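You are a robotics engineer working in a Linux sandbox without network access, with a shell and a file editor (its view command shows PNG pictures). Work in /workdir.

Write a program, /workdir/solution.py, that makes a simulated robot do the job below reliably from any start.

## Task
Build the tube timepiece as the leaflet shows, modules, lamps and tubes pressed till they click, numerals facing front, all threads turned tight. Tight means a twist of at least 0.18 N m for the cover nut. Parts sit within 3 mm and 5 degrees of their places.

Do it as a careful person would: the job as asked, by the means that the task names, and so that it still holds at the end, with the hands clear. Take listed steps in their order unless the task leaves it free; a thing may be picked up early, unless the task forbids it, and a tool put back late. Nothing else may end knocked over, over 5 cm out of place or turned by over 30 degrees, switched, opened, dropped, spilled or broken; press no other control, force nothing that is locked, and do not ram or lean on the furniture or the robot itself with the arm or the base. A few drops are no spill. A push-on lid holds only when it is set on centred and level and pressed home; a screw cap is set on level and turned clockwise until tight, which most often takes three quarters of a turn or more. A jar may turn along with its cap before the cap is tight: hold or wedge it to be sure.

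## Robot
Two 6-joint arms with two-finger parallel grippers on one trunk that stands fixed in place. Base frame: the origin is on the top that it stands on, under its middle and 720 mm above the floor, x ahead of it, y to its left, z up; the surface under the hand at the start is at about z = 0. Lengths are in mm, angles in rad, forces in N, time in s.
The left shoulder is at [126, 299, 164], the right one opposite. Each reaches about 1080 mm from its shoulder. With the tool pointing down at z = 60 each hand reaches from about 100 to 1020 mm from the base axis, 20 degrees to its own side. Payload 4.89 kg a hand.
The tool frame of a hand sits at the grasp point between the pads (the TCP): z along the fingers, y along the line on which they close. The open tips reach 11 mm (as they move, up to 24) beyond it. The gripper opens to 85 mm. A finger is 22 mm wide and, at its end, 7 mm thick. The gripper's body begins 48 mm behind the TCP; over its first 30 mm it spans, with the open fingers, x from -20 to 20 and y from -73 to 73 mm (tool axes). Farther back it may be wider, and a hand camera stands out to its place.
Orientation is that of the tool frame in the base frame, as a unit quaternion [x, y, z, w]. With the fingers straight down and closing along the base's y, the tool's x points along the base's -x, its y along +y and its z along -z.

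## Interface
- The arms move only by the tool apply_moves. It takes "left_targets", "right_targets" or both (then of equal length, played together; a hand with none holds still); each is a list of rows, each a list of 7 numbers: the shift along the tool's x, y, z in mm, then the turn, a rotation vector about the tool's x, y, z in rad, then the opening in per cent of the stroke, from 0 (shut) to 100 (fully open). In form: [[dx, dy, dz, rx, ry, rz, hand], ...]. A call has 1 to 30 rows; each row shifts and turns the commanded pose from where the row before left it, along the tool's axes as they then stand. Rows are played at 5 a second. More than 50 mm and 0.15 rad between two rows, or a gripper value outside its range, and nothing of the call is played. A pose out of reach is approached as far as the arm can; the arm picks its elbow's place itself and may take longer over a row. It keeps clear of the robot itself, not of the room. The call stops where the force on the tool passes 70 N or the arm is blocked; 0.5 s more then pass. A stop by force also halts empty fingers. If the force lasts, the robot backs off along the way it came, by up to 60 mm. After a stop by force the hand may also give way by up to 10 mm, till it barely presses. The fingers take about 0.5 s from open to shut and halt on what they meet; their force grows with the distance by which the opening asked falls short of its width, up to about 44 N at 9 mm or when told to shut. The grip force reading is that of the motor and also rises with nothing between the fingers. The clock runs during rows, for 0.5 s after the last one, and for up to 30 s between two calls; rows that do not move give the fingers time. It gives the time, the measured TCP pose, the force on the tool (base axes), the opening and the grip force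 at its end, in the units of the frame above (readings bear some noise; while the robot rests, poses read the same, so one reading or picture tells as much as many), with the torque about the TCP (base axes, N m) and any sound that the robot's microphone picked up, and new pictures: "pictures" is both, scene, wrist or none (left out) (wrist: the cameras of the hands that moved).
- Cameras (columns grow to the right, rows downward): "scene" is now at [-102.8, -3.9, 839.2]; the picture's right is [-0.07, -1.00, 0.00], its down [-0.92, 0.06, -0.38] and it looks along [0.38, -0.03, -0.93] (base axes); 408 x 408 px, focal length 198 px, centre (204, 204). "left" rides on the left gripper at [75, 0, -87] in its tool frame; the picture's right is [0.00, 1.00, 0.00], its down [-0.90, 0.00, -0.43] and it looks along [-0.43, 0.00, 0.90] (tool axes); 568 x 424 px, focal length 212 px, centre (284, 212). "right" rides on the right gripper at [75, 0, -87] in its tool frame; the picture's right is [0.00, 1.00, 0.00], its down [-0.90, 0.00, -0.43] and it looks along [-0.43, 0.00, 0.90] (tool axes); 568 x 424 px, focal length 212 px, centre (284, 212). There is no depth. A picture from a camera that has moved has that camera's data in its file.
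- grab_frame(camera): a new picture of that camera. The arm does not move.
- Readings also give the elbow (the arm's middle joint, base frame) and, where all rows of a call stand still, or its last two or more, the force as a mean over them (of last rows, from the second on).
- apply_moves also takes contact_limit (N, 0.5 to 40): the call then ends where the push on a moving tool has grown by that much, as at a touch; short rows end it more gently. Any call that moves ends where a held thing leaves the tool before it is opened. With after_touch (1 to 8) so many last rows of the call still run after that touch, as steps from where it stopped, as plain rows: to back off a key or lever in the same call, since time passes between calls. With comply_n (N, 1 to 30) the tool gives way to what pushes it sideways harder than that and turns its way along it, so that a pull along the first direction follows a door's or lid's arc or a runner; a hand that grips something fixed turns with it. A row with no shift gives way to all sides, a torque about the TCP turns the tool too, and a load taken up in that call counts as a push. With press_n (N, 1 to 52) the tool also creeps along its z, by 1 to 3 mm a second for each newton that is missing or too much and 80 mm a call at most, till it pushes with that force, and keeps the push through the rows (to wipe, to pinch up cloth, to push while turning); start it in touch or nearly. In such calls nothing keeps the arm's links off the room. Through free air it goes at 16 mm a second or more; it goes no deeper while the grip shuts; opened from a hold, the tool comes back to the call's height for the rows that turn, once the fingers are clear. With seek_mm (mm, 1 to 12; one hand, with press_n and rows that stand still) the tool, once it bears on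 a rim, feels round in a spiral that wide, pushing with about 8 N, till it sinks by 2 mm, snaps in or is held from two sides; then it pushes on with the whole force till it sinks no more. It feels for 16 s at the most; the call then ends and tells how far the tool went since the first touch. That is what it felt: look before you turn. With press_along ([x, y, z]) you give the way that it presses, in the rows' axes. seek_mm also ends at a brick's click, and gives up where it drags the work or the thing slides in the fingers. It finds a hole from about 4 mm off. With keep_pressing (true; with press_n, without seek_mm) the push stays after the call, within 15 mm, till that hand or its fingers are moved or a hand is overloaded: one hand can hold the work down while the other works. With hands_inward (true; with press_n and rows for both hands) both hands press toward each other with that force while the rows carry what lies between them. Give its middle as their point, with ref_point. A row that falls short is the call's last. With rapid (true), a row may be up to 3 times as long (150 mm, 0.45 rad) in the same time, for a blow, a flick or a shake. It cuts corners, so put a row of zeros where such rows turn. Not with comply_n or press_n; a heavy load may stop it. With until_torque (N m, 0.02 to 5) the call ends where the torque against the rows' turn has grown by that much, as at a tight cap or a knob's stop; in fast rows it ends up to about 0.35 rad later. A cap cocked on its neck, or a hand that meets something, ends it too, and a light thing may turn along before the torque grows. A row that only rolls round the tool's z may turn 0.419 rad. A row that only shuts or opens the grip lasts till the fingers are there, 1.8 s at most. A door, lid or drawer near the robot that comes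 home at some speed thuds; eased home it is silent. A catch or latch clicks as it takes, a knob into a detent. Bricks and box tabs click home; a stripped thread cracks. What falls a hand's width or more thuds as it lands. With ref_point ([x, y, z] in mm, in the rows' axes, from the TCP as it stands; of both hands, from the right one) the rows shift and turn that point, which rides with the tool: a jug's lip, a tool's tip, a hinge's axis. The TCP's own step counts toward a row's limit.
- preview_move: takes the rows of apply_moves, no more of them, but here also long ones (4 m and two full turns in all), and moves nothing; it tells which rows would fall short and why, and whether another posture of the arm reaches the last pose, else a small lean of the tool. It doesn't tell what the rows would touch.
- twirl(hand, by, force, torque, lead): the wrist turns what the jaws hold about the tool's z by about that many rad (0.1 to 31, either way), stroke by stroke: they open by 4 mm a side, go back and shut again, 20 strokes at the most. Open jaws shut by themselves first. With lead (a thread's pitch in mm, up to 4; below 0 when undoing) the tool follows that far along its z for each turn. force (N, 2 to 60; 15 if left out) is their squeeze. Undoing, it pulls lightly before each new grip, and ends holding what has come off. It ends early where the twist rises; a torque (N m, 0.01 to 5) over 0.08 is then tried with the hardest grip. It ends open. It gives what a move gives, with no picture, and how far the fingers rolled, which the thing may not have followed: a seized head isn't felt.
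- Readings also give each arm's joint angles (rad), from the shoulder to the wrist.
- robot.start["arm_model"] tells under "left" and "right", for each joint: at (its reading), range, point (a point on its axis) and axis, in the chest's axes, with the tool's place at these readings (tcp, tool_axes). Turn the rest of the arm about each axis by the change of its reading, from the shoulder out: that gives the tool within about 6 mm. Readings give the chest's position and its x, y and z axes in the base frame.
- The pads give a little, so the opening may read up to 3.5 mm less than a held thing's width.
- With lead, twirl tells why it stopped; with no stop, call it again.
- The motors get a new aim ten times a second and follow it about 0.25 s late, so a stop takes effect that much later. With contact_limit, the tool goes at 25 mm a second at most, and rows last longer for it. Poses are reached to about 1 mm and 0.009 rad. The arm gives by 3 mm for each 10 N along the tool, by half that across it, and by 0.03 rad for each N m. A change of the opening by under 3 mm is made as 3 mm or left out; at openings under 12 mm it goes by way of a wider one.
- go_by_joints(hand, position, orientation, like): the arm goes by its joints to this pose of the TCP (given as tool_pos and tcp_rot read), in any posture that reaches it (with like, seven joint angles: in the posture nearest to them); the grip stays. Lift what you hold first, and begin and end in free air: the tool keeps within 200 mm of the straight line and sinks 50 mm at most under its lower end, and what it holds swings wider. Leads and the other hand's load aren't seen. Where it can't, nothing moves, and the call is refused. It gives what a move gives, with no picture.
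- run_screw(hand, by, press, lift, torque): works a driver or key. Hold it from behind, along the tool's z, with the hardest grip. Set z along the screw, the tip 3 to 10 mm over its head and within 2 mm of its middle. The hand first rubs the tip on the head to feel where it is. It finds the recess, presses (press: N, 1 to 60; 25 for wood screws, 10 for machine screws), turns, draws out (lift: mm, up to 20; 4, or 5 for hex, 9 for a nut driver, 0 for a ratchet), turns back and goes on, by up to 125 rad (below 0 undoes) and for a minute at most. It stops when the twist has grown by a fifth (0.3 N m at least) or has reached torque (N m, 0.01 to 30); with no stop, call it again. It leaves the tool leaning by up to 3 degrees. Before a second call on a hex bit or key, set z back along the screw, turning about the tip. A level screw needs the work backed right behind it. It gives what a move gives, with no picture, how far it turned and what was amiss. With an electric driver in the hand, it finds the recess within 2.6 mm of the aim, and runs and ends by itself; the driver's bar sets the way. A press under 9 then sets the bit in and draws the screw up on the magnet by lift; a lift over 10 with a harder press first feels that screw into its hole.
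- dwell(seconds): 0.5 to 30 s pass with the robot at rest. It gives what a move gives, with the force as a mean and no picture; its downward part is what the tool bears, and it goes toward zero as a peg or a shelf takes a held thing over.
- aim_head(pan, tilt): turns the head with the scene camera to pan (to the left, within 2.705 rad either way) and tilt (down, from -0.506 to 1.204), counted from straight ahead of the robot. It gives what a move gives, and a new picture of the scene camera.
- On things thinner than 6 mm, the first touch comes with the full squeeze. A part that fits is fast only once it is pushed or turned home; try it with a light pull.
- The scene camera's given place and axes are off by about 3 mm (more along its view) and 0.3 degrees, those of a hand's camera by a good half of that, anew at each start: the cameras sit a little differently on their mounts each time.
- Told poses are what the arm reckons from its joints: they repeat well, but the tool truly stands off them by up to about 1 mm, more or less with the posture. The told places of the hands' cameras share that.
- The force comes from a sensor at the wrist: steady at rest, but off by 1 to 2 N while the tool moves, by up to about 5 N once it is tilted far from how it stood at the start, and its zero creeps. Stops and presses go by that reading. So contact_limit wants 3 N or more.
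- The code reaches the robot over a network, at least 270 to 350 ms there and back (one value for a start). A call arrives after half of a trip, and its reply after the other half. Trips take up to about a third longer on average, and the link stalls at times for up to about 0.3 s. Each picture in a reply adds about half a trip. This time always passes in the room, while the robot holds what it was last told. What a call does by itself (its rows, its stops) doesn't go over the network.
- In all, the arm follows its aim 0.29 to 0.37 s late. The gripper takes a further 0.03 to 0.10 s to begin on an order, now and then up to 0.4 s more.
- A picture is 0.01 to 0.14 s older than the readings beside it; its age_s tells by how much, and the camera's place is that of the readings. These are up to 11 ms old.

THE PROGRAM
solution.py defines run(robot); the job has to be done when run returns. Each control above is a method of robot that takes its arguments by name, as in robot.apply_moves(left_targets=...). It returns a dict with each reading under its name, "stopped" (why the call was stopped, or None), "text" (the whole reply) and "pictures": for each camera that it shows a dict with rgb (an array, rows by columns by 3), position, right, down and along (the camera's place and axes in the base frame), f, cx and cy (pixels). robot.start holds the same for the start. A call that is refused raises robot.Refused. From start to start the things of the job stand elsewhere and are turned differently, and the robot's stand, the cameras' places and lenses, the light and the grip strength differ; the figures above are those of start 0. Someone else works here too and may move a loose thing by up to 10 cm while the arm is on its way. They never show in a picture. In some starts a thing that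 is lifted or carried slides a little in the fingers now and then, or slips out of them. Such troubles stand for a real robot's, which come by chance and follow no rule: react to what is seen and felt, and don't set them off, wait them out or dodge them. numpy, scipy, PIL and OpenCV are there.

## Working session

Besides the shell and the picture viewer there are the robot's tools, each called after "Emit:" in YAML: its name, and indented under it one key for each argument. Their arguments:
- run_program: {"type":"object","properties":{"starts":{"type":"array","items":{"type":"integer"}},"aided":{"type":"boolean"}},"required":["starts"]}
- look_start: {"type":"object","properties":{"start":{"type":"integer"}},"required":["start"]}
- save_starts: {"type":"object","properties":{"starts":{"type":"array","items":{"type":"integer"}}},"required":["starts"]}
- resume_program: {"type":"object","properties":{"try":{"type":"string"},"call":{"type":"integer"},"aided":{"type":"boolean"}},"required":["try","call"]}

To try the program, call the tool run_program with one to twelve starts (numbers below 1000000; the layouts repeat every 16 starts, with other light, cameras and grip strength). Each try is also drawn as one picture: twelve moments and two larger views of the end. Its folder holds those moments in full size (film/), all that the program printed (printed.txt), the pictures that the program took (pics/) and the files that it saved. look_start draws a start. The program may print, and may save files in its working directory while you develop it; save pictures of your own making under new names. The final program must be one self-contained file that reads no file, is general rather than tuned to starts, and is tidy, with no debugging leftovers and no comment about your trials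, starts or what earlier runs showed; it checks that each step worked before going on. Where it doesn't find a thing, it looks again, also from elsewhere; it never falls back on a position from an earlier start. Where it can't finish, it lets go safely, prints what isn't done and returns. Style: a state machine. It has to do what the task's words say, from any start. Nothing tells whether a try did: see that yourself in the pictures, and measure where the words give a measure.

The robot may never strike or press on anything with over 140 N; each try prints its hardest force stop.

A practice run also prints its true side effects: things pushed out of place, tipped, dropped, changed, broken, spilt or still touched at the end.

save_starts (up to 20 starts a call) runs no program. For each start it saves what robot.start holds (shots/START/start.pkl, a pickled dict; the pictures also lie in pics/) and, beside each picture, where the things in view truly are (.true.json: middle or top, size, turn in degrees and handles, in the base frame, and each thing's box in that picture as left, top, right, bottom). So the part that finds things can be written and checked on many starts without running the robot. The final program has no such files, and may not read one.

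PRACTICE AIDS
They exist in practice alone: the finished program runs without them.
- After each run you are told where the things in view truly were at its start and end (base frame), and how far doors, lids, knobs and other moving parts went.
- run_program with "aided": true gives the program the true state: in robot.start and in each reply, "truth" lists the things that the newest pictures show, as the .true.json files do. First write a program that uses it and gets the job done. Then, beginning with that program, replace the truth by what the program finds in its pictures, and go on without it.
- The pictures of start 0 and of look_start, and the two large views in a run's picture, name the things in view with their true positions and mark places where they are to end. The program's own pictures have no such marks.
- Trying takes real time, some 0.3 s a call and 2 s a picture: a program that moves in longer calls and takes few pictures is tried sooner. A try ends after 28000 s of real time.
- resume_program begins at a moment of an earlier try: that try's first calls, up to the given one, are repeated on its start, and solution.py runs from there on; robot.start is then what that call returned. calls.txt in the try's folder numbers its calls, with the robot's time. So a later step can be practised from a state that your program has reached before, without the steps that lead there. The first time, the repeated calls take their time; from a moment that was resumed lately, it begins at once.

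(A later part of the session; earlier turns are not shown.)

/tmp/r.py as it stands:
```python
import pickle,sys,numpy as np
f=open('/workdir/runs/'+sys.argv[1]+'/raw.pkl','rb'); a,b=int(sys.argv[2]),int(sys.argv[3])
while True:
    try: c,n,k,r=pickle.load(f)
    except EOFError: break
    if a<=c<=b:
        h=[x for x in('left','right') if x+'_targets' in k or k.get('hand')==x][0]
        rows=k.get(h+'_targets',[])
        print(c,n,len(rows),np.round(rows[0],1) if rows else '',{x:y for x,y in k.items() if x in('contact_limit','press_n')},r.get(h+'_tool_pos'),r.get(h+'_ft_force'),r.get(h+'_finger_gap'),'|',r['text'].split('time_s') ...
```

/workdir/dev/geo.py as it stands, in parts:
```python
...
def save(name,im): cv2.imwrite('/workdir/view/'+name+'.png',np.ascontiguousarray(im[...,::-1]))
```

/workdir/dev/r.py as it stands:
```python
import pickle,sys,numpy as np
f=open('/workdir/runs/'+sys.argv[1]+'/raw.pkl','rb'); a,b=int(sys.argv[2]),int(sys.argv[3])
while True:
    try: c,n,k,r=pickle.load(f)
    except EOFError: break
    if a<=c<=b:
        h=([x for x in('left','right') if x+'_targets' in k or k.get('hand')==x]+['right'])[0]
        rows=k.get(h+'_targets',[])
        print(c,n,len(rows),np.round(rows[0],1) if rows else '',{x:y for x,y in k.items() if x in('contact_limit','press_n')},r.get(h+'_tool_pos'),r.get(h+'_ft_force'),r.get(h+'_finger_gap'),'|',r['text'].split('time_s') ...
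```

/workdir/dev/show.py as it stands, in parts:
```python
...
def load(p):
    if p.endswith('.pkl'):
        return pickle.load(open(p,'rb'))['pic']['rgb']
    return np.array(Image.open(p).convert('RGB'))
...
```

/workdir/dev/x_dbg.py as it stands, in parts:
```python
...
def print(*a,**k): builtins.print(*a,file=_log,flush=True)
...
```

```bash
cd /workdir && cat src/c_space.py src/d_body.py
```

```text
def tip_reach(opening):
    """How far the fingertips stand beyond the tool's origin at this opening."""
    return np.sqrt(57.5 ** 2 - (opening / 2 - 5.5) ** 2) - 33


def lattice(*axes):
    return np.stack(np.meshgrid(*axes, indexing='ij'), axis=-1).reshape(-1, len(axes)).astype(float)


FINGER = np.vstack([lattice((-11, -4, 4, 11), (0, 7.5), (0, -7, -14)),
                    lattice((-11, -4, 4, 11), (0, 7, 14), (-20, -29, -38)),
                    lattice((-19, -10, 0, 10, 19), (0, 10, 20, 31), (-46, -58))])


def finger_points(opening):
    finger = FINGER + (0, opening / 2, tip_reach(opening))
    return np.vstack([finger, finger * (1, -1, 1)])


# ---------------------------------------------------------------- the bench and what stands on it

@dataclass
class Solid:
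    """A box or, with a radius, a cylinder. Bores are round holes through it: place along x and radius."""
    frame: np.ndarray
    half: tuple
    radius: float = 0.0
    colour: str = 'any'
    bores: tuple = ()
    edged: bool = True

    def moved(self, frame):
        return replace(self, frame=frame @ self.frame)

    def points(self):
        spans = [np.linspace(-h, h, max(2, int(h / 6) + 2)) for h in self.half]
        points = lattice(*spans)
        if self.radius:
            points[:, :2] *= self.radius / np.maximum(np.hypot(*points[:, :2].T), self.radius)[:, None]
        return carry(self.frame, points)

    def corners(self):
        return carry(self.frame, (DRUM if self.radius else CUBE) * self.half)


CUBE = lattice((1, -1), (1, -1), (1, -1))
DRUM = np.array([(np.cos(angle), np.sin(angle), z) for z in (1, -1) for angle in np.arange(16) * np.pi / 8])


def block(x, y, length, width, bottom, top, colour='any', **more):
    return Solid(pose((x, y, (bottom + top) / 2)), (length / 2, width / 2, (top - bottom) / 2), 0, colour, **more)


def cylinder(x, y, radius, bottom, top, colour='any', **more):
    return Solid(pose((x, y, (bottom + top) / 2)), (radius, radius, (top - bottom) / 2), radius, colour, **more)


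class Clutter:
    """Distances from points to a set of solids."""

    def __init__(self, solids, hollow=False):
        solids = list(solids) or [block(0, 0, 1, 1, -100, -99)]
        frames = np.array([inverse(solid.frame) for solid in solids])
        self.axes, self.offsets = frames[:, :3, :3].transpose(0, 2, 1), frames[:, None, :3, 3]
        self.radii = np.array([solid.radius for solid in solids])[:, None]
        self.half = np.array([solid.half for solid in solids])[:, None]
        self.bores = [(index, *bore) for index, solid in enumerate(solids) for bore in solid.bores] if hollow else []

    def distances(self, points):
        local = points @ self.axes + self.offsets
        beyond = np.abs(local) - self.half
        x, y = beyond[..., 0] + self.radii, beyond[..., 1] + self.radii
        side = np.hypot(np.maximum(x, 0), np.maximum(y, 0)) + np.minimum(np.maximum(x, y), 0) - self.radii
        for index, place, radius in self.bores:
            side[index] = np.maximum(side[index], radius - np.hypot(local[index, :, 0] - place, local[index, :, 1]))
        z = beyond[..., 2]
        return (np.hypot(np.maximum(side, 0), np.maximum(z, 0)) + np.minimum(np.maximum(side, z), 0)).min(0)


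MAT_DEPTH, MAT_LENGTH = 218, 900


@dataclass
class Bench:
    """The bench, told by the far and left edges of the kit's mat. Leaflets stand behind the mat."""
    far: float
    left: float

    def clearance(self, points, radii):
        x, y, z = (points + np.outer(radii, (1, 1, -1))).T
        lean = 5 + 0.5 * np.maximum(points[:, 2] - radii / 4, 0)
        beside_leaflet = np.abs(points[:, 1] - self.left + 520) > 170 - radii
        behind = np.maximum(self.far + np.where(beside_leaflet, np.minimum(lean, 40), lean) - x, z - 275)
        over_neighbour = np.minimum(np.minimum(z - 230, self.far - 50 - x), self.left + 230 - y)
        return min(behind.min(), np.maximum(self.left + 135 - y, over_neighbour).min())

    def holds(self, points, margin=0):
        """Which points lie over the part of the bench that belongs to this kit."""
        x, y = points[..., 0], points[..., 1]
        return ((x > -40 - margin) & (x < self.far + 15 + margin)
                & (y > self.left - MAT_LENGTH - 130 - margin) & (y < self.left + 120 + margin))

    def on_mat(self, points):
        return ((np.abs(points[..., 0] - self.far + MAT_DEPTH / 2) < MAT_DEPTH / 2)
                & (np.abs(points[..., 1] - self.left + MAT_LENGTH / 2) < MAT_LENGTH / 2))


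class Planner:
    """Tells whether a pose is free for one arm and finds ways between poses, keeping off the shunned postures."""
    LOW_LINKS = LINK_OF >= list(LINKS).index('wrist1')
    BULK = LOW_LINKS & (LINK_OF != list(LINKS).index('pads'))
    CHANCE = np.random.default_rng(0)

    def __init__(self, hand, other_joints, bench, solids, floor=0.0, shunned=()):
        self.hand, self.bench, self.clutter, self.floor = hand, bench, Clutter(solids), floor
        self.shunned = np.reshape(shunned, (-1, 6))
        self.others = forward(HANDS[hand == 'right'], other_joints)[1]

    def room(self, tool, opening, load=None):
        """The arm's room from the robot itself, and the hand's room from everything else."""
        q = joints_for(self.hand, tool)
        if q is None:
            return -99.0, -99.0
        spheres = forward(self.hand, q)[1]
        own = min(self_clearance(spheres, self.others), *(160 * np.linalg.norm(self.shunned - q, axis=1) - 30),
                  *(150 * np.minimum(q - JOINT_LOW, JOINT_HIGH - q)))
        if own < -20:
            return own, -99.0
        points = carry(tool, finger_points(opening) if load is None else np.vstack([finger_points(opening), load]))
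        radii = np.concatenate([RADII[self.BULK] + 8, np.zeros(len(points))])
        near = np.vstack([spheres[self.BULK], points])
        things = (np.minimum(self.clutter.distances(near), near[:, 2] - self.floor) - radii).min()
        walls = min(self.bench.clearance(spheres, RADII), self.bench.clearance(points, np.zeros(len(points))))
        return own, min(things, walls)

    def sees(self, tool, target):
        """Whether the line from the hand's camera to the target is clear of the robot and of tall things."""
        ray = np.linspace(target, carry(tool, CAMERA), 30)[1:]
        spheres = forward(self.hand, joints_for(self.hand, tool))[1]
        behind = LINK_OF < list(LINKS).index('wrist1')
        robot = np.vstack([np.column_stack([spheres, RADII])[behind], np.column_stack([self.others, RADII]), MAST])
        return (gaps(ray, robot[:, :3]) - robot[:, 3]).min() > 14 and self.clutter.distances(ray[3:]).min() > 4

    def sweep(self, start, goal):
        """Poses along the straight way through joint space; near the bench at evenly changing height."""
        first, last = joints_for(self.hand, start), joints_for(self.hand, goal)
        count = max(2, int(distance(start, goal) / 46), int(angle_between(start, goal) / 8))
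        while True:
            path = [forward(self.hand, q)[0] for q in np.linspace(first, last, count)]
            if max(start[2, 3], goal[2, 3]) < 400:
                for tool, height in zip(path, np.linspace(start[2, 3], goal[2, 3], count)):
                    tool[2, 3] = height
            if all(distance(a, b) < 46 and angle_between(a, b) < 8 for a, b in zip(path, path[1:])):
                return path
            count += 1 + count // 8

    def route(self, start, goal, opening, load=None):
        """A free path of poses from start to goal, as low and as direct as may be, or None."""
        ends = [(end, self.room(end, opening, load)) for end in (start, goal)]

        def free(tool):
            wanted = np.min([np.add(room, -1 + max(distance(tool, end) - 25, 0) / 3) for end, room in ends], axis=0)
            return np.all(np.array(self.room(tool, opening, load)) >= np.clip(wanted, (-15, -20), (12, 14)))

        def leg(a, b):
            if not (free(a) and free(b)):
                return None
            path = self.sweep(a, b)
            halves = [straight(p, q, 23)[0] for p, q in zip(path, path[1:])]
            if not all(free(tool) for tool in path[::4] + path + halves):
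                return None
            jumps = np.diff([joints_for(self.hand, tool) for tool in path], axis=0)
            return [*path[1:], b] if np.abs(jumps).max() < 0.45 else None

        def raised(tool, height):
            return shifted(tool, max(height - tool[2, 3], 0) * Z)

        for height in (0, 110, 135, 160, 200, 330):
            stops = [start, raised(start, height), raised(goal, height), goal]
            legs = [leg(a, b) for a, b in zip(stops, stops[1:]) if not np.allclose(a, b)]
            if all(legs):
                return sum(legs, [])
        return self.explore(start, goal, leg, [raised(end, 170) for end in (start, goal)])

    def escape(self, start, opening, load=None):
        """The shortest straight way from a cramped pose to a free one on which the room never shrinks."""
        own, things = self.room(start, opening, load)
        if min(own, things) < (14 if start[2, 3] > 220 else 0):
            for step in sorted(lattice(range(-320, 81, 40), range(-320, 321, 40), (40, 80, 120)), key=np.linalg.norm):
                if np.all(np.greater(self.room(shifted(start, step), opening, load), (15, max(15, -things / 3)))):
                    path = straight(start, shifted(start, step), 25)
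                    rooms = [min(*self.room(tool, opening, load), 15) for tool in [start, *path]]
                    if np.all(rooms > np.maximum.accumulate(rooms) - 3):
                        return path
        return []

    def explore(self, start, goal, leg, stops):
        """Grows ways from both ends through ever more distant stops until two of them meet."""
        first, last = joints_for(self.hand, start), joints_for(self.hand, goal)
        if first is None or last is None:
            return None
        chance, sides = self.CHANCE, ([[start]], [[goal]])
        for spread in np.linspace(0.2, 1.2, 250):
            q = first + chance.random() * (last - first) + spread * chance.normal(size=6) * (1, .6, .7, .5, .3, .5)
            stop = stops.pop() if stops else forward(self.hand, np.clip(q, JOINT_LOW + 0.1, JOINT_HIGH - 0.1))[0]
            ways = []
            for side in sides:
                near = sorted(side, key=lambda way: 10 * len(way) + distance(way[-1], stop))[:4]
                ways.append(next((way + path for way in near if (path := leg(way[-1], stop))), None))
                if ways[-1]:
                    side.append(ways[-1])
            if all(ways):
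                return ways[0][1:] + ways[1][-2::-1]
        return None


# ---------------------------------------------------------------- moving the robot

class Trouble(Exception):
    """A step did not go as it should; the state machine decides how to go on."""


class Blocked(Trouble):
    """The arm has no way to where it should go; it has not moved."""


def told_pose(reply, hand):
    return pose(reply[hand + '_tool_pos'], Rotation.from_quat(reply[hand + '_tcp_rot']).as_matrix())


def on_grid(tool):
    """The nearest pose that the arm can take: it moves in steps of 1 mm and half a degree."""
    result = pose(np.round(tool[:3, 3]), tool[:3, :3])
    if lean_of(tool @ DOWN) < 0.3:
        result[:3, :3] = (turn(Z, np.round(2 * yaw_of(tool @ DOWN)) / 2) @ DOWN)[:3, :3]
    return result


class Arm:
    """One arm. It keeps track of the pose that it was last told to take."""
    GIVE = 0.35

    def __init__(self, robot, hand):
        self.robot, self.hand, self.reply = robot, hand, robot.start
        self.aim = self.measured
        self.opening = min(self.gap, 85.0)
        self.heard = []

    @property
    def measured(self):
        return told_pose(self.reply, self.hand)

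    @property
    def joints(self):
        return np.delete(self.reply[self.hand + '_joint angles'], 2)

    @property
    def gap(self):
        return self.reply[self.hand + '_finger_gap']

    @property
    def force(self):
        return np.array(self.reply[self.hand + '_ft_force'])

    @property
    def twist(self):
        return self.reply[self.hand + '_torque'][2]

    @property
    def clicked(self):
        """Whether the last that was heard is a part snapping in, and not one popping out."""
        return self.heard[-1:] == ['snap']

    def rows(self, path):
        rows = []
        for start, goal in zip([self.aim, *path], path):
            step = inverse(start) @ goal
            spin = Rotation.from_matrix(step[:3, :3]).as_rotvec()
            rows.append([*step[:3, 3].tolist(), *spin.tolist(), float(min(self.opening / 0.85, 100))])
        return {self.hand + '_targets': rows}

    def play(self, path, **options):
        """Plays the poses as rows. Returns why the arm stopped short, or None."""
        for first in range(0, len(path), 30):
            batch = path[first:first + 30]
            self.reply = self.robot.apply_moves(**self.rows(batch), **options)
            self.heard += re.findall('snap|pop', ' '.join(re.findall('heard: (.*)', self.reply['text'])))
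            stop = self.reply['stopped']
            if stop and 'measured one' in stop:
                self.aim = self.measured
            elif stop:
                self.aim = self.nearest([self.aim, *batch])
            else:
                self.aim = batch[-1]
            if stop:
                return stop
        return None

    def nearest(self, path):
        fine = [tool for a, b in zip(path, path[1:]) for tool in [a, *straight(a, b, 0.25, 0.25)]]
        measured = self.measured
        return min(fine, key=lambda tool: distance(tool, measured) + angle_between(tool, measured))

    def near_aim(self, tolerance):
        return distance(self.aim, self.measured) < tolerance and angle_between(self.aim, self.measured) < tolerance / 2

    def follow(self, path):
        """Goes along a path through free air and makes sure that it got there."""
        stop = self.play(path)
        if not stop and not self.near_aim(3):
            print('      lag',(self.measured-self.aim)[:3,3],angle_between(self.aim,self.measured),len(path))  #D
            stop = self.rest(2)
        if not stop and not self.near_aim(3) and self.near_aim(15):
            print('      off',(self.measured-self.aim)[:3,3],angle_between(self.aim,self.measured))  #D
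            self.settle(self.aim)
        if stop or not self.near_aim(3):
            self.aim = self.measured
            raise Trouble(f'the {self.hand} arm stopped short: {stop or "it was held back"}')

    def line(self, goal, step=40.0):
        self.follow(straight(self.aim, goal, step))

    def rest(self, rows=1, **options):
        return self.play([self.aim] * rows, **options)

    def grip(self, opening):
        self.opening = opening
        self.rest()
        return self.gap

    def feel(self, goal, force=4.0, step=1.5):
        """Moves straight toward the goal until it touches. Returns whether it touched."""
        return bool(self.play(straight(self.aim, goal, step), contact_limit=force))

    def press(self, force):
        """Pushes straight down and keeps the push. The hand gives way to what a former push has put on it sideways."""
        yielded = shifted(self.aim, 0.2 * self.force * (1, 1, 0) * (self.force[2] > 10))
        self.push([yielded] * 5, force)

    def push(self, path, force, **options):
        """Plays the poses with a downward push. Returns whether the arm stopped short."""
        stop = self.play(path, press_n=force, press_along=(-self.aim[2, :3]).tolist(), **options)
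        self.aim = shifted(self.aim, ((self.measured - self.aim)[2, 3] - self.GIVE * max(self.force[2], 0)) * Z)
        return bool(stop)

    def ease(self):
        """Takes the push off without leaving the touch."""
        for _ in range(3):
            before = self.force[2]
            self.play([pose(self.measured[:3, 3], self.aim[:3, :3])] * 2)
            if before - self.force[2] < 5:
                return

    def settle(self, tool):
        """Takes a nearby pose as an absolute aim, which ends any doubt about the pose last told."""
        q = joints_for(self.hand, tool)
        like = np.insert(self.joints if q is None else q, 2, 0).tolist()
        try:
            self.reply = self.robot.go_by_joints(hand=self.hand, position=tool[:3, 3].tolist(), like=like,
                                                 orientation=Rotation.from_matrix(tool[:3, :3]).as_quat().tolist())
            self.aim = self.measured if self.reply['stopped'] else tool
        except self.robot.Refused:
            self.play(straight(self.aim, tool, 40))
            self.aim = self.aim if self.near_aim(3) else self.measured

    def balks_at(self, path, beyond=()):
        """The first pose of a path, or of the stops beyond it, that the robot finds out of reach; else None."""
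        stops = [*path[::-1 - len(path) // (30 - len(beyond))][::-1], *beyond]
        try:
            short = stops and re.search(r'fall short: row (\d+)', self.robot.preview_move(**self.rows(stops))['text'])
        except self.robot.Refused:
            return None
        return stops[int(short[1]) - 1] if short else None
```

```bash
cd /workdir && cat src/j_cell.py; ls runs 2>/dev/null | tail -3; ls; python3 dev/r.py 061_start1 1 20 260
```

```text
# ---------------------------------------------------------------- the robot at its bench

NEAR, WIDE = 170.0, 330.0


@dataclass
class Shot:
    """A picture of a hand's camera, with how the robot stood."""
    hand: str
    picture: dict
    tool: np.ndarray
    blockers: list


class Cell:
    """The robot, with what it has learnt of its cameras and of the bench."""

    def __init__(self, robot):
        self.robot, self.chart = robot, None
        self.arms = {hand: Arm(robot, hand) for hand in HANDS}
        self.lenses = {hand: self.told_lens(hand) for hand in HANDS}
        self.arm, self.parked, self.shunned = self.arms[HANDS[0]], set(), []

    @property
    def joints(self):
        return {hand: arm.joints for hand, arm in self.arms.items()}

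    def told_lens(self, hand):
        """A hand camera's pose in the tool's frame and its zoom, before calibration."""
        return inverse(told_pose(self.robot.start, hand)) @ camera_pose(self.robot.start['pictures'][hand]), 1.0

    def planner(self, hand, *without):
        other = PARKED if self.parked else self.arms[HANDS[hand == 'right']].joints
        solids = solids_of(self.chart.apart_from(*without), glass=True)
        shunned = [joints for whose, joints in self.shunned if whose == hand and joints is not None]
        return Planner(hand, other, self.chart.bench, solids, self.chart.floor, shunned)

    def way(self, arm, stops, load=None, *without):
        """A free way to the first of the stops, such that the robot itself accepts it and the further stops.

        Postures at which this fails are shunned from then on.
        """
        for _ in range(5):
            planner = self.planner(arm.hand, *without)
            escape = planner.escape(arm.aim, arm.opening, load)
            path = planner.route([arm.aim, *escape][-1], stops[0], arm.opening, load)
            balk = stops[0] if path is None else arm.balks_at(escape + path, stops[1:])
            if balk is None:
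                return escape + path
            print('      balk',arm.hand,'no route' if path is None else 'refused',balk[:3,3],joints_for(arm.hand,balk),np.round(planner.room(balk,arm.opening,load)))  #D
            self.shunned.append((arm.hand, joints_for(arm.hand, balk, slack=0.3)))
            if any(distance(balk, stop) + angle_between(balk, stop) < 15 for stop in stops):
                break
        raise Blocked(f'no free way for the {arm.hand} arm')

    def travel(self, arm, *stops):
        """Goes to the first of the stops; with a part in hand, at half the speed."""
        path = self.way(arm, stops, self.chart.load_points)
        if self.chart.load:
            path = [tool for start, goal in zip([arm.aim, *path], path) for tool in straight(start, goal, 23.5, 8.1)]
        arm.follow(path)

    def park(self, hand):
        if hand not in self.parked:
            try:
                self.travel(self.arms[hand], forward(hand, PARKED)[0])
            except Blocked:
                raise Trouble(f'the {hand} arm cannot stand up') from None
            self.parked.add(hand)

    def go(self, hand, tool, *beyond):
        """Takes this hand to a pose through free air, with the other arm parked, if it can go on from there."""
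        self.park(HANDS[hand == 'right'])
        self.arm = self.arms[hand]
        self.parked.discard(hand)
        self.travel(self.arm, on_grid(tool), *beyond)
        self.arm.settle(on_grid(tool))

    def overview(self, pan):
        picture = self.robot.aim_head(pan=pan, tilt=1.15)['pictures']['scene']
        return View(picture, camera_pose(picture), robot_solids(self.joints))

    def shoot(self):
        arm = self.arm
        arm.rest(pictures='wrist')
        if self.chart.load:
            self.chart.load.frame = arm.measured @ self.chart.held
        fingers = [solid.moved(arm.measured) for solid in hand_solids(arm.gap)]
        return Shot(arm.hand, arm.reply['pictures'][arm.hand], arm.measured,
                    robot_solids(self.joints, arm.hand) + fingers)

    def view(self, shot):
        mount, zoom = self.lenses[shot.hand]
        view = View(shot.picture, shot.tool @ mount, shot.blockers, zoom)
        view.balance(self.chart.bench, solids_of(self.chart.things, glass=True))
        return view

    def vantages(self, hands, target, reach, slant, dislike):
        """Free poses from which a hand's camera sees the target, the most fitting first."""
        options = []
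        for hand, azimuth, lean, stretch in itertools.product(hands, range(0, 360, 15), (0, 12, -12, 24, -20, 36),
                                                              (1, 1.2, 1.5)):
            aside = np.clip(slant + lean, 12, 27)
            tool = turn(Z, azimuth) @ DOWN @ turn(Y, aside - slant - lean)
            ray = reach * stretch * carry(turn(Y, -aside), Z)
            tool = shifted(tool, target - carry(tool, CAMERA + ray))
            q = joints_for(hand, tool)
            if q is not None:
                effort = 5 * np.abs(q - self.arms[hand].joints).max() + 15 * (hand in self.parked)
                options.append((abs(lean) + 60 * (stretch - 1) + effort + dislike(carry(tool, CAMERA)), hand, tool))
        planners = {hand: self.planner(hand) for hand in hands}
        for _, hand, tool in sorted(options, key=lambda option: option[0]):
            own, things = planners[hand].room(tool, self.arms[hand].opening, self.chart.load_points)
            if own > 10 and things > 18 and planners[hand].sees(tool, target):
                yield hand, tool

    def look_at(self, target, reach=NEAR, slant=20, earlier=(), side=None, hands=HANDS):
        """A picture of the target, or None. It is taken slant degrees from overhead, from a given side if
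        there is one, and else from another direction than the earlier cameras."""
        def dislike(eye):
            ways = [(other - target) / np.linalg.norm(other - target) for other in (eye, *earlier)]
            if side is not None:
                return abs(wrap(np.degrees(np.arctan2(ways[0][1], ways[0][0])) - side))
            return sum(3 * max(40 - np.degrees(np.arccos(min(ways[0] @ way, 1))), 0) for way in ways[1:])

        hands = [self.arm.hand] if self.chart.load else hands
        for hand, tool in itertools.islice(self.vantages(hands, np.array(target, float), reach, slant, dislike), 3):
            try:
                self.go(hand, tool)
                return self.shoot()
            except Trouble as trouble:
                print(f'{trouble}; trying another place to look from')
        return None

    def measure_afresh(self, host):
        """Looks at the plinth or the holder from up to three sides, till it shows well."""
        host.touched, eyes = True, []
        while host.touched and len(eyes) < 3 and (shot := self.look_at(host.middle, 220, 20, eyes)):
            eyes.append(shot.picture['position'])
            self.chart.measure(host, self.view(shot), afresh=True)
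        if host.touched:
            raise Trouble(f'the {host.kind.name} does not show')

    def calibrate(self, hand):
        """Learns how a hand's camera sits on its mount from several pictures of the plinth."""
        plinth, shots, places = self.chart.plinth, [], []
        for place, reach, slant in ((0, 300, 10), (-50, NEAR, 30), (50, NEAR, 30), (0, 210, 35)):
            eyes = [shot.picture['position'] for shot in shots]
            if shot := self.look_at(carry(plinth.frame, (place, 0, BOARD)), reach, slant, eyes, hands=[hand]):
                plinth.touched = True
                self.chart.measure(plinth, self.view(shot), afresh=True)
                if not plinth.touched:
                    shots.append(shot)
                    places.append(plinth.frame[:2, 3])
        if len(shots) < 3:
            raise Trouble(f'the {hand} camera gets no view of the plinth')
        self.fit_lens(hand, shots, places)
        return shots

    def fit_lens(self, hand, shots, places):
        """Shifts the camera so that the places at which it sees the plinth agree, then fits it to all the edges."""
        plinth, (mount, zoom) = self.chart.plinth, self.lenses[hand]
        terms = np.vstack([np.hstack([np.eye(2), -shot.tool[:2, :2]]) for shot in shots] + [0.3 * np.eye(4)[2:]])
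        x, y, *shift = np.linalg.lstsq(terms, np.append(places, (0, 0)), rcond=None)[0]
        mount, zoom = self.lenses[hand] = shifted(mount, (*shift, 0)), zoom
        plinth.frame = upright(x, y, 0, yaw_of(plinth.frame))
        for reaches in ((6, 4, 3), (3, 2, 1.25)):
            sights = [(view, visible_edges(view, PLINTH, plinth.frame),
                       lambda p, camera=view.frame: np.diag([1 + p[9] / 100, 1 + p[9] / 100, 1, 1])
                       @ inverse(camera @ nudge(p)) @ plinth.frame @ upright(p[6], p[7], 0, p[8]))
                      for view in map(self.view, shots)]
            p, share, _ = register(sights, (2, 2, 3.5, 0.25, 0.25, 0.25, 3, 3, 1, 0.3), reaches)
            mount, zoom = self.lenses[hand] = mount @ nudge(p), zoom * (1 + p[9] / 100)
            plinth.frame = plinth.frame @ upright(p[6], p[7], 0, p[8])
        print(hand, 'lens', mount[:3, 3]-CAMERA, np.degrees(Rotation.from_matrix((inverse(self.told_lens(hand)[0])@mount)[:3, :3]).as_rotvec()), '%.4f %.2f'%(zoom, share), plinth.frame[:2,3],'%.2f'%yaw_of(plinth.frame))  #D
        if share < 0.4:
            self.lenses[hand] = self.told_lens(hand)
            raise Trouble(f'the pictures of the {hand} camera do not agree')
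061_start6
061_start7
061_start9
bak
dev
lg.sh
lg2.sh
mk.sh
pics
runs
shots
sm.sh
solution.py
src
start0
view
1 aim_head 0  {} [554.0, -89.2, 316.0] [0.2, -0.1, 0.1] 85.2 | 
2 apply_moves 4 [ -0.   0.  -5.   0.  -0.   0. 100.] {'contact_limit': 10} [553.9, -89.6, 335.6] [0.2, -0.3, -0.1] 85.2 | 
3 apply_moves 15 [  0.    0.   -4.8   0.    0.    0.  100. ] {'contact_limit': 10} [574.1, 534.7, 335.8] [0.2, 0.2, -0.6] 85.2 | 
4 preview_move 20 [ -6.2  18.3 -21.2  -0.   -0.1  -0.  100. ] {} None None None | every row is in reach
5 apply_moves 30 [ -6.2  18.3 -21.2  -0.   -0.1  -0.  100. ] {} [132.2, -27.3, 1108.3] [0.0, 2.9, 0.9] 85.2 | 
6 apply_moves 9 [-25.4  22.1 -14.4  -0.1  -0.1   0.  100. ] {} [-73.1, -238.5, 1172.0] [-0.2, 3.1, 0.8] 85.2 | 
7 preview_move 22 [ 34.3 -34.3 -11.4   0.    0.    0.  100. ] {} None None None | every row is in reach
8 apply_moves 30 [ 17.1 -17.1  -5.7   0.    0.    0.  100. ] {} [546.2, 502.8, 345.4] [2.9, 0.0, 0.7] 85.2 | 
9 aim_head 0  {} [-72.9, -238.3, 1172.0] [-0.3, 3.2, 1.0] 85.2 | 
10 preview_move 22 [ 19.6  -8.3  -6.   -0.   -0.   -0.  100. ] {} None None None | every row is in reach
11 apply_moves 30 [ 19.6  -8.3  -6.   -0.   -0.   -0.  100. ] {} [541.4, 501.2, 348.0] [0.0, -0.1, -0.5] 85.2 | 
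12 aim_head 0  {} [-73.0, -238.4, 1172.0] [-0.2, 3.2, 0.9] 85.2 | 
13 preview_move 22 [ 19.2  -9.6  -5.4   0.    0.   -0.  100. ] {} None None None | every row is in reach
14 apply_moves 30 [ 19.2  -9.6  -5.4   0.    0.   -0.  100. ] {} [536.3, 500.6, 349.2] [0.0, -0.3, -0.4] 85.2 | 
15 aim_head 0  {} [-72.9, -238.2, 1172.0] [-0.2, 2.8, 1.4] 85.2 | 
16 preview_move 22 [ 18.5 -11.   -5.    0.    0.    0.  100. ] {} None None None | every row is in reach
17 apply_moves 30 [ 18.5 -11.   -5.    0.    0.    0.  100. ] {} [529.2, 495.8, 352.6] [0.2, 0.8, 0.2] 85.2 | 
18 aim_head 0  {} [-73.0, -238.3, 1172.0] [0.1, 3.0, 0.6] 85.2 | 
19 preview_move 22 [ 17.7 -12.5  -4.4   0.    0.   -0.  100. ] {} None None None | every row is in reach
20 apply_moves 30 [ 17.7 -12.5  -4.4   0.    0.   -0.  100. ] {} [245.9, -15.4, 1011.4] [2.1, -2.0, -3.2] 85.2 | 
```

```bash
cd /workdir && ls runs | tail -30 | tr '\n' ' '; ls runs/061_start1 runs/061_start1/film; head -30 runs/061_start1/log.txt | cut -c1-200; cat dev/r.py
```

```text
058_start122 058_start123 058_start125 058_start126 058_start128 059_start1 059_start10 059_start11 059_start12 059_start2 059_start3 059_start4 059_start5 059_start6 059_start7 059_start8 059_start9 060_start3 061_start1 061_start10 061_start106 061_start11 061_start12 061_start2 061_start26 061_start3 061_start5 061_start6 061_start7 061_start9 runs/061_start1:
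calls.txt
film
film.png
log.txt
pics
printed.txt
raw.pkl
s000.pkl
s001.pkl
s002.pkl
s003.pkl
s004.pkl
s005.pkl
s006.pkl
s007.pkl
s008.pkl
s009.pkl
s010.pkl
s011.pkl
s012.pkl
s013.pkl
s014.pkl
s015.pkl
s016.pkl
s017.pkl
s018.pkl
s019.pkl
s020.pkl
s021.pkl
s022.pkl
s023.pkl
s024.pkl
s025.pkl
s026.pkl
s027.pkl
s028.pkl
s029.pkl
s030.pkl
s031.pkl
s032.pkl
s033.pkl
s034.pkl
s035.pkl
s036.pkl
s037.pkl
s038.pkl
s039.pkl
s040.pkl
s041.pkl
s042.pkl
s043.pkl
s044.pkl
s045.pkl
s046.pkl
s047.pkl
s048.pkl
s049.pkl
s050.pkl
s051.pkl
s052.pkl
s053.pkl
s054.pkl
s055.pkl
s056.pkl
s057.pkl
s058.pkl
s059.pkl
s060.pkl
s061.pkl
s062.pkl
s063.pkl
s064.pkl
s065.pkl
s066.pkl
s067.pkl
s068.pkl
s069.pkl
s070.pkl
s071.pkl
s072.pkl
s073.pkl
s074.pkl
s075.pkl
s076.pkl
s077.pkl
s078.pkl
s079.pkl
s080.pkl
s081.pkl
s082.pkl
s083.pkl
s084.pkl
s085.pkl
s086.pkl
s087.pkl
s088.pkl
s089.pkl
s090.pkl
s091.pkl
s092.pkl
s093.pkl
s094.pkl
s095.pkl
s096.pkl
s097.pkl
s098.pkl
s099.pkl
s100.pkl
s101.pkl
s102.pkl
s103.pkl
s104.pkl
s105.pkl
s106.pkl
s107.pkl
s108.pkl
s109.pkl
s110.pkl
s111.pkl
s112.pkl
s113.pkl
s114.pkl
s115.pkl
s116.pkl
s117.pkl
s118.pkl
s119.pkl
solution.py
states.pkl

runs/061_start1/film:
00_0s.png
01_38s.png
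02_90s.png
03_136s.png
04_239s.png
05_380s.png
06_579s.png
07_758s.png
08_940s.png
09_1102s.png
10_1369s.png
11_1618s.png
OPEN [0, 1, 2, 3, 4, 5]
      ! apply_moves 8 stopped in row 5 (left hand): the force on the tool passed its limit at 70 N (the readings are from after the stop); the commanded pose is now the measured one []
[prepare] t 17.5 call 8 cpu 0.4 
prepare: the left arm stopped short: stopped in row 5 (left hand): the force on the tool passed its limit at 70 N (the readings are from after the stop); the commanded pose is now the measured one
[recover] t 17.5 call 8 cpu 0.0 
      ! apply_moves 11 stopped in row 3 (left hand): the force on the tool passed its limit at 78 N (the readings are from after the stop); the commanded pose is now the measured one []
[prepare] t 17.5 call 11 cpu 0.1 
prepare: the left arm stopped short: stopped in row 3 (left hand): the force on the tool passed its limit at 78 N (the readings are from after the stop); the commanded pose is now the measured one
[recover] t 17.5 call 11 cpu 0.0 
      ! apply_moves 14 stopped in row 3 (left hand): the force on the tool passed its limit at 75 N (the readings are from after the stop); the commanded pose is now the measured one []
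[prepare] t 17.5 call 14 cpu 0.1 
prepare: the left arm stopped short: stopped in row 3 (left hand): the force on the tool passed its limit at 75 N (the readings are from after the stop); the commanded pose is now the measured one
[recover] t 17.5 call 14 cpu 0.0 
      ! apply_moves 17 stopped in row 3 (left hand): the force on the tool passed its limit at 76 N (the readings are from after the stop); the commanded pose is now the measured one []
[prepare] t 17.5 call 17 cpu 0.1 
prepare: the left arm stopped short: stopped in row 3 (left hand): the force on the tool passed its limit at 76 N (the readings are from after the stop); the commanded pose is now the measured one
[recover] t 17.5 call 17 cpu 0.0 
      lag [ -1.25 -10.05  -5.93] 0.8910682124534888 43
      off [ -1.25 -10.05  -5.93] 1.0343817169114677
[prepare] t 17.5 call 24 cpu 0.4 
   shot 0 left t 62.0 [166.  -9. 233.] yaw -150 lean 2
      host 0.84 [ 3.37 -3.49 -1.27] 0.1 afresh
   shot 1 left t 68.7 [233. -56. 120.] yaw 150 lean 3
      host 0.83 [-1.9   0.93 -0.63] -0.0 afresh
   shot 2 left t 77.5 [146.  60. 119.] yaw -60 lean 3
      host 0.85 [2.75 0.34 0.27] 0.1 afresh
   shot 3 left t 84.2 [154. -10. 122.] yaw 15 lean 8
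      host 0.86 [-0.95  1.48  0.41] -0.1 afresh
left lens [ 2.29 -0.04 -1.25] [-0.17 -0.19 -0.05] 1.0010 0.85 [185.83  -1.07] 123.09
   shot 4 left t 92.4 [282. 318. 235.] yaw 15 lean 2
import pickle,sys,numpy as np
f=open('/workdir/runs/'+sys.argv[1]+'/raw.pkl','rb'); a,b=int(sys.argv[2]),int(sys.argv[3])
while True:
    try: c,n,k,r=pickle.load(f)
    except EOFError: break
    if a<=c<=b:
        h=([x for x in('left','right') if x+'_targets' in k or k.get('hand')==x]+['right'])[0]
        rows=k.get(h+'_targets',[])
        print(c,n,len(rows),np.round(rows[0],1) if rows else '',{x:y for x,y in k.items() if x in('contact_limit','press_n')},r.get(h+'_tool_pos'),r.get(h+'_ft_force'),r.get(h+'_finger_gap'),'|',r['text'].split('time_s')[0][:int(sys.argv[4]) if len(sys.argv)>4 else 150].replace('\n',' '))
```

```bash
cd /workdir && cat src/b_arm.py; cat dev/c7.py
```

```text
# ---------------------------------------------------------------- the arms' geometry

SHOULDER = np.array([60.0, -420.0, 164.0])
CAMERA = np.array([75.0, 0.0, -87.0])
MIRROR = {'right': np.diag([1.0, 1, 1, 1]), 'left': np.diag([1.0, -1, 1, 1])}
JOINT_LOW = np.array([-2.9, -1.55, 0.25, -1.05, 0.3, -3.0])
JOINT_HIGH = np.array([2.9, 1.85, 2.76, 4.6, 2.84, 3.0])
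PARKED = np.array([1.57, 0.0, 0.6, 3.5, 1.57, 0.0])
LINKS = {'foot': (75, 2), 'column': (60, 3), 'shoulder': (60, 3), 'upper': (50, 10), 'elbow': (55, 3),
         'fore': (38, 11), 'wrist1': (40, 4), 'wrist2': (40, 4), 'gripper': (40, 6), 'knuckles': (23, 5),
         'pads': (11, 3), 'camera': (20, 2)}
LINK_OF = np.repeat(np.arange(len(LINKS)), [count for _, count in LINKS.values()])
RADII = np.array([radius for radius, _ in LINKS.values()], float)[LINK_OF]
WIDER = RADII + np.array([0, 0, 6, 12, 18, 0, 0, 0, 0, 0, 0, 0])[LINK_OF]
ALONG = np.concatenate([np.linspace(0, 1, count) for _, count in LINKS.values()])[:, None]
MAY_MEET = np.array([5, 5, 5, 6, 8, 8, 99, 99, 99, 99, 99, 99])[LINK_OF][:, None] <= LINK_OF
MAST = np.vstack([[[0, 0, 0, 45], [0, 0, 40, 45], [-110, 0, 840, 70]],
                  np.linspace([-50, 0, 90, 20], [-130, 0, 800, 20], 24)])


def forward(hand, q):
    """The tool's pose, and spheres that fill the arm, at the six joint angles q."""
    ahead = np.array([np.cos(q[0]), np.sin(q[0]), 0])
    side = np.array([-ahead[1], ahead[0], 0])
    pitch = q[1] + q[2] - q[3] + np.pi / 2
    upper, fore, wrist, level = (np.sin(a) * ahead + np.cos(a) * Z
                                 for a in (q[1], q[1] + q[2], pitch, pitch + np.pi / 2))
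    shoulder = SHOULDER + 138 * side
    elbow = shoulder + 425 * upper - 131 * side
    first = elbow + 392 * fore
    second = first + 127 * side
    third = second + 100 * wrist
    z = level * np.sin(q[4]) + side * np.cos(q[4])
    x = (side * np.sin(q[4]) - level * np.cos(q[4])) * np.sin(q[5]) - wrist * np.cos(q[5])
    y = (side * np.sin(q[4]) - level * np.cos(q[4])) * np.cos(q[5]) + wrist * np.sin(q[5])
    tcp = third + 242 * z
    ends = np.array([
        (SHOULDER - 164 * Z, SHOULDER - 100 * Z), (SHOULDER - 100 * Z, SHOULDER + 20 * Z),
        (shoulder - 100 * side, shoulder + 20 * side), (shoulder, shoulder + 400 * upper),
        (elbow + 20 * side, elbow + 140 * side), (elbow, first), (first - 20 * side, second),
        (second - 20 * wrist, third), (third - 20 * z, tcp - 85 * z),
        (tcp - 50 * (z + y), tcp - 50 * (z - y)), (tcp + 10 * z - 18 * y, tcp + 10 * z + 18 * y),
        (tcp + 80 * x - 100 * z - 10 * y, tcp + 80 * x - 100 * z + 10 * y)])[LINK_OF]
    mirror = MIRROR[hand]
    spheres = (ends[:, 0] + ALONG * (ends[:, 1] - ends[:, 0])) @ mirror[:3, :3]
    return mirror @ pose(tcp, np.column_stack([x, y, z])) @ mirror, spheres


def joints_for(hand, tool, slack=0.0):
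    """The joint angles of the elbow-up posture for this tool pose, or None if it is out of range."""
    tool = MIRROR[hand] @ tool @ MIRROR[hand]
    x, z = tool[:3, 0], tool[:3, 2]
    third = tool[:3, 3] - 242 * z - SHOULDER
    radius = np.hypot(third[0], third[1])
    if radius < 150:
        return None
    heading = wrap(np.arctan2(third[1], third[0]) - np.arcsin(134 / radius), 2 * np.pi)
    ahead = np.array([np.cos(heading), np.sin(heading), 0])
    side = np.array([-ahead[1], ahead[0], 0])
    swing = np.arccos(np.clip(z @ side, -1, 1))
    pitch = np.arctan2(z @ ahead, z[2]) - np.pi / 2
    wrist = np.sin(pitch) * ahead + np.cos(pitch) * Z
    level = np.cos(pitch) * ahead - np.sin(pitch) * Z
    first = third - 100 * wrist
    cosine = ((first @ ahead) ** 2 + first[2] ** 2 - 425 ** 2 - 392 ** 2) / (2 * 425 * 392)
    if abs(cosine) > 1:
        return None
    bend = np.arccos(cosine)
    lift = np.arctan2(first @ ahead, first[2]) - np.arctan2(392 * np.sin(bend), 425 + 392 * cosine)
    roll = np.arctan2(x @ (side * np.sin(swing) - level * np.cos(swing)), -x @ wrist)
    q = np.array([heading, lift, bend, (lift + bend + np.pi / 2 - pitch + 1.3) % (2 * np.pi) - 1.3, swing, roll])
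    return q if np.all((q >= JOINT_LOW - slack) & (q <= JOINT_HIGH + slack)) else None


def gaps(a, b):
    return np.sqrt(np.maximum((a * a).sum(1)[:, None] + (b * b).sum(1) - 2 * a @ b.T, 0))


def self_clearance(spheres, others):
    """How much room an arm has beyond what the robot keeps from itself."""
    return min((gaps(spheres, spheres) - WIDER[:, None] - RADII)[MAY_MEET].min() - 30,
               (gaps(spheres, others) - RADII[:, None] - RADII).min() - 35,
               (gaps(spheres, MAST[:, :3]) - WIDER[:, None] - MAST[:, 3]).min() - 26)
exec(open('/workdir/dev/c3.py').read())
import time, pickle
_src=open('/workdir/dev/x_dbg.py').read()
class Spy: pass
exec(_src[_src.index('_KINDS='):_src.index('def _trace')])
def states(run):
    f=open('/workdir/runs/%s/states.pkl'%run,'rb'); out=[]
    try:
        while True: out.append(pickle.load(f))
    except EOFError: return out
def builder(run,call,name=None):
    s=next(s for s in states(run) if s[0]>=call and (name is None or s[1]==name))
    b=_revive(s[2],{},None); return b
```

View /workdir/runs/061_start1/film/00_0s.png

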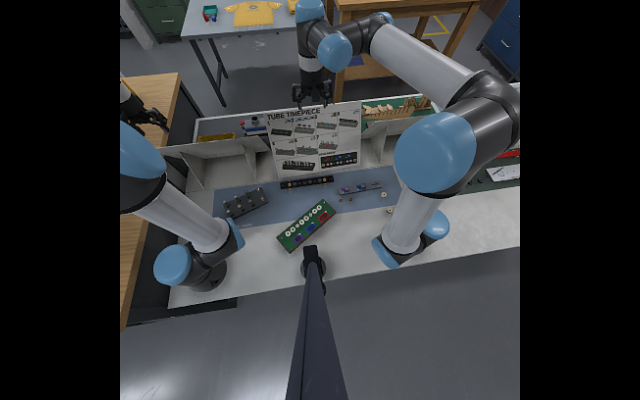

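```bash
cd /workdir && ls runs/061_start1/pics | head; python3 - <<'E'
import pickle,numpy as np
f=open('/workdir/runs/061_start1/raw.pkl','rb')
for i in range(20):
    c,n,k,r=pickle.load(f)
    if c in (3,8,11,14,17): print(c, r['left_tool_pos'], r['left_elbow'], r['left_joint angles'], r['left_torque'], r['text'][:200].replace('\n',' '))
E
```

```text
000_left.json
000_left.png
000_right.json
000_right.png
000_scene.json
000_scene.png
001_scene.json
001_scene.png
011_scene.json
011_scene.png
3 [574.1, 534.7, 335.8] [79.1, 421.9, 589.1] [-0.476, 0.042, 0.0, 1.557, 1.599, 1.571, -0.476] [-0.03, 0.03, -0.01] time_s: 7.2 left_tool_pos: [574.1, 534.7, 335.8] left_tcp_rot: [0.0, 1.0, 0.0, 0.0] left_ft_force: [0.2, 0.2, -0.6] left_torque: [-0.03, 0.03, -0.01] left_finger_gap: 85.2 left_gripper_force: 0.0 left
8 [546.2, 502.8, 345.4] [54.2, 410.0, 588.9] [-0.45, -0.023, 0.0, 1.588, 1.532, 1.559, -0.527] [0.03, 0.12, -0.16] time_s: 19.6 left_tool_pos: [546.2, 502.8, 345.4] left_tcp_rot: [0.038, 0.999, -0.014, -0.012] left_ft_force: [2.9, 0.0, 0.7] left_torque: [0.03, 0.12, -0.16] left_finger_gap: 85.2 left_gripper_force:
11 [541.4, 501.2, 348.0] [54.9, 410.1, 589.2] [-0.452, -0.019, 0.0, 1.573, 1.492, 1.557, -0.59] [0.03, -0.03, 0.01] time_s: 22.8 left_tool_pos: [541.4, 501.2, 348.0] left_tcp_rot: [0.068, 0.997, -0.022, -0.022] left_ft_force: [0.0, -0.1, -0.5] left_torque: [0.03, -0.03, 0.01] left_finger_gap: 85.2 left_gripper_forc
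14 [536.3, 500.6, 349.2] [55.1, 409.9, 589.0] [-0.457, -0.021, 0.0, 1.566, 1.464, 1.553, -0.665] [0.06, -0.03, 0.0] time_s: 25.9 left_tool_pos: [536.3, 500.6, 349.2] left_tcp_rot: [0.104, 0.994, -0.029, -0.03] left_ft_force: [0.0, -0.3, -0.4] left_torque: [0.06, -0.03, 0.0] left_finger_gap: 85.2 left_gripper_force:
17 [529.2, 495.8, 352.6] [53.8, 408.7, 588.9] [-0.457, -0.024, 0.0, 1.557, 1.424, 1.55, -0.74] [-0.11, -0.01, 0.02] time_s: 29.2 left_tool_pos: [529.2, 495.8, 352.6] left_tcp_rot: [0.141, 0.989, -0.039, -0.039] left_ft_force: [0.2, 0.8, 0.2] left_torque: [-0.11, -0.01, 0.02] left_finger_gap: 85.2 left_gripper_force
```

```bash
cd /workdir && python3 - <<'E'
from PIL import Image
a=[Image.open('runs/061_start1/pics/'+n).convert('RGB') for n in ('000_left.png','000_scene.png','011_scene.png')]
W=Image.new('RGB',(568+816,816))
W.paste(a[0],(0,0)); W.paste(a[2].resize((816,816),Image.LANCZOS),(568,0)); W.paste(a[1].resize((392,392)),(0,424))
W.save('view/l1.png')
E
cat runs/061_start1/pics/000_left.json | head -c 600
```

```text
{"position": [498.7, 535.3, 350.8], "right": [0.001, 1.0, 0.0006], "down": [0.9026, -0.0012, 0.4306], "along": [0.4306, 0.0001, -0.9026], "f": 212.1, "cx": 284.0, "cy": 212.0, "age_s": 0.132}
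```

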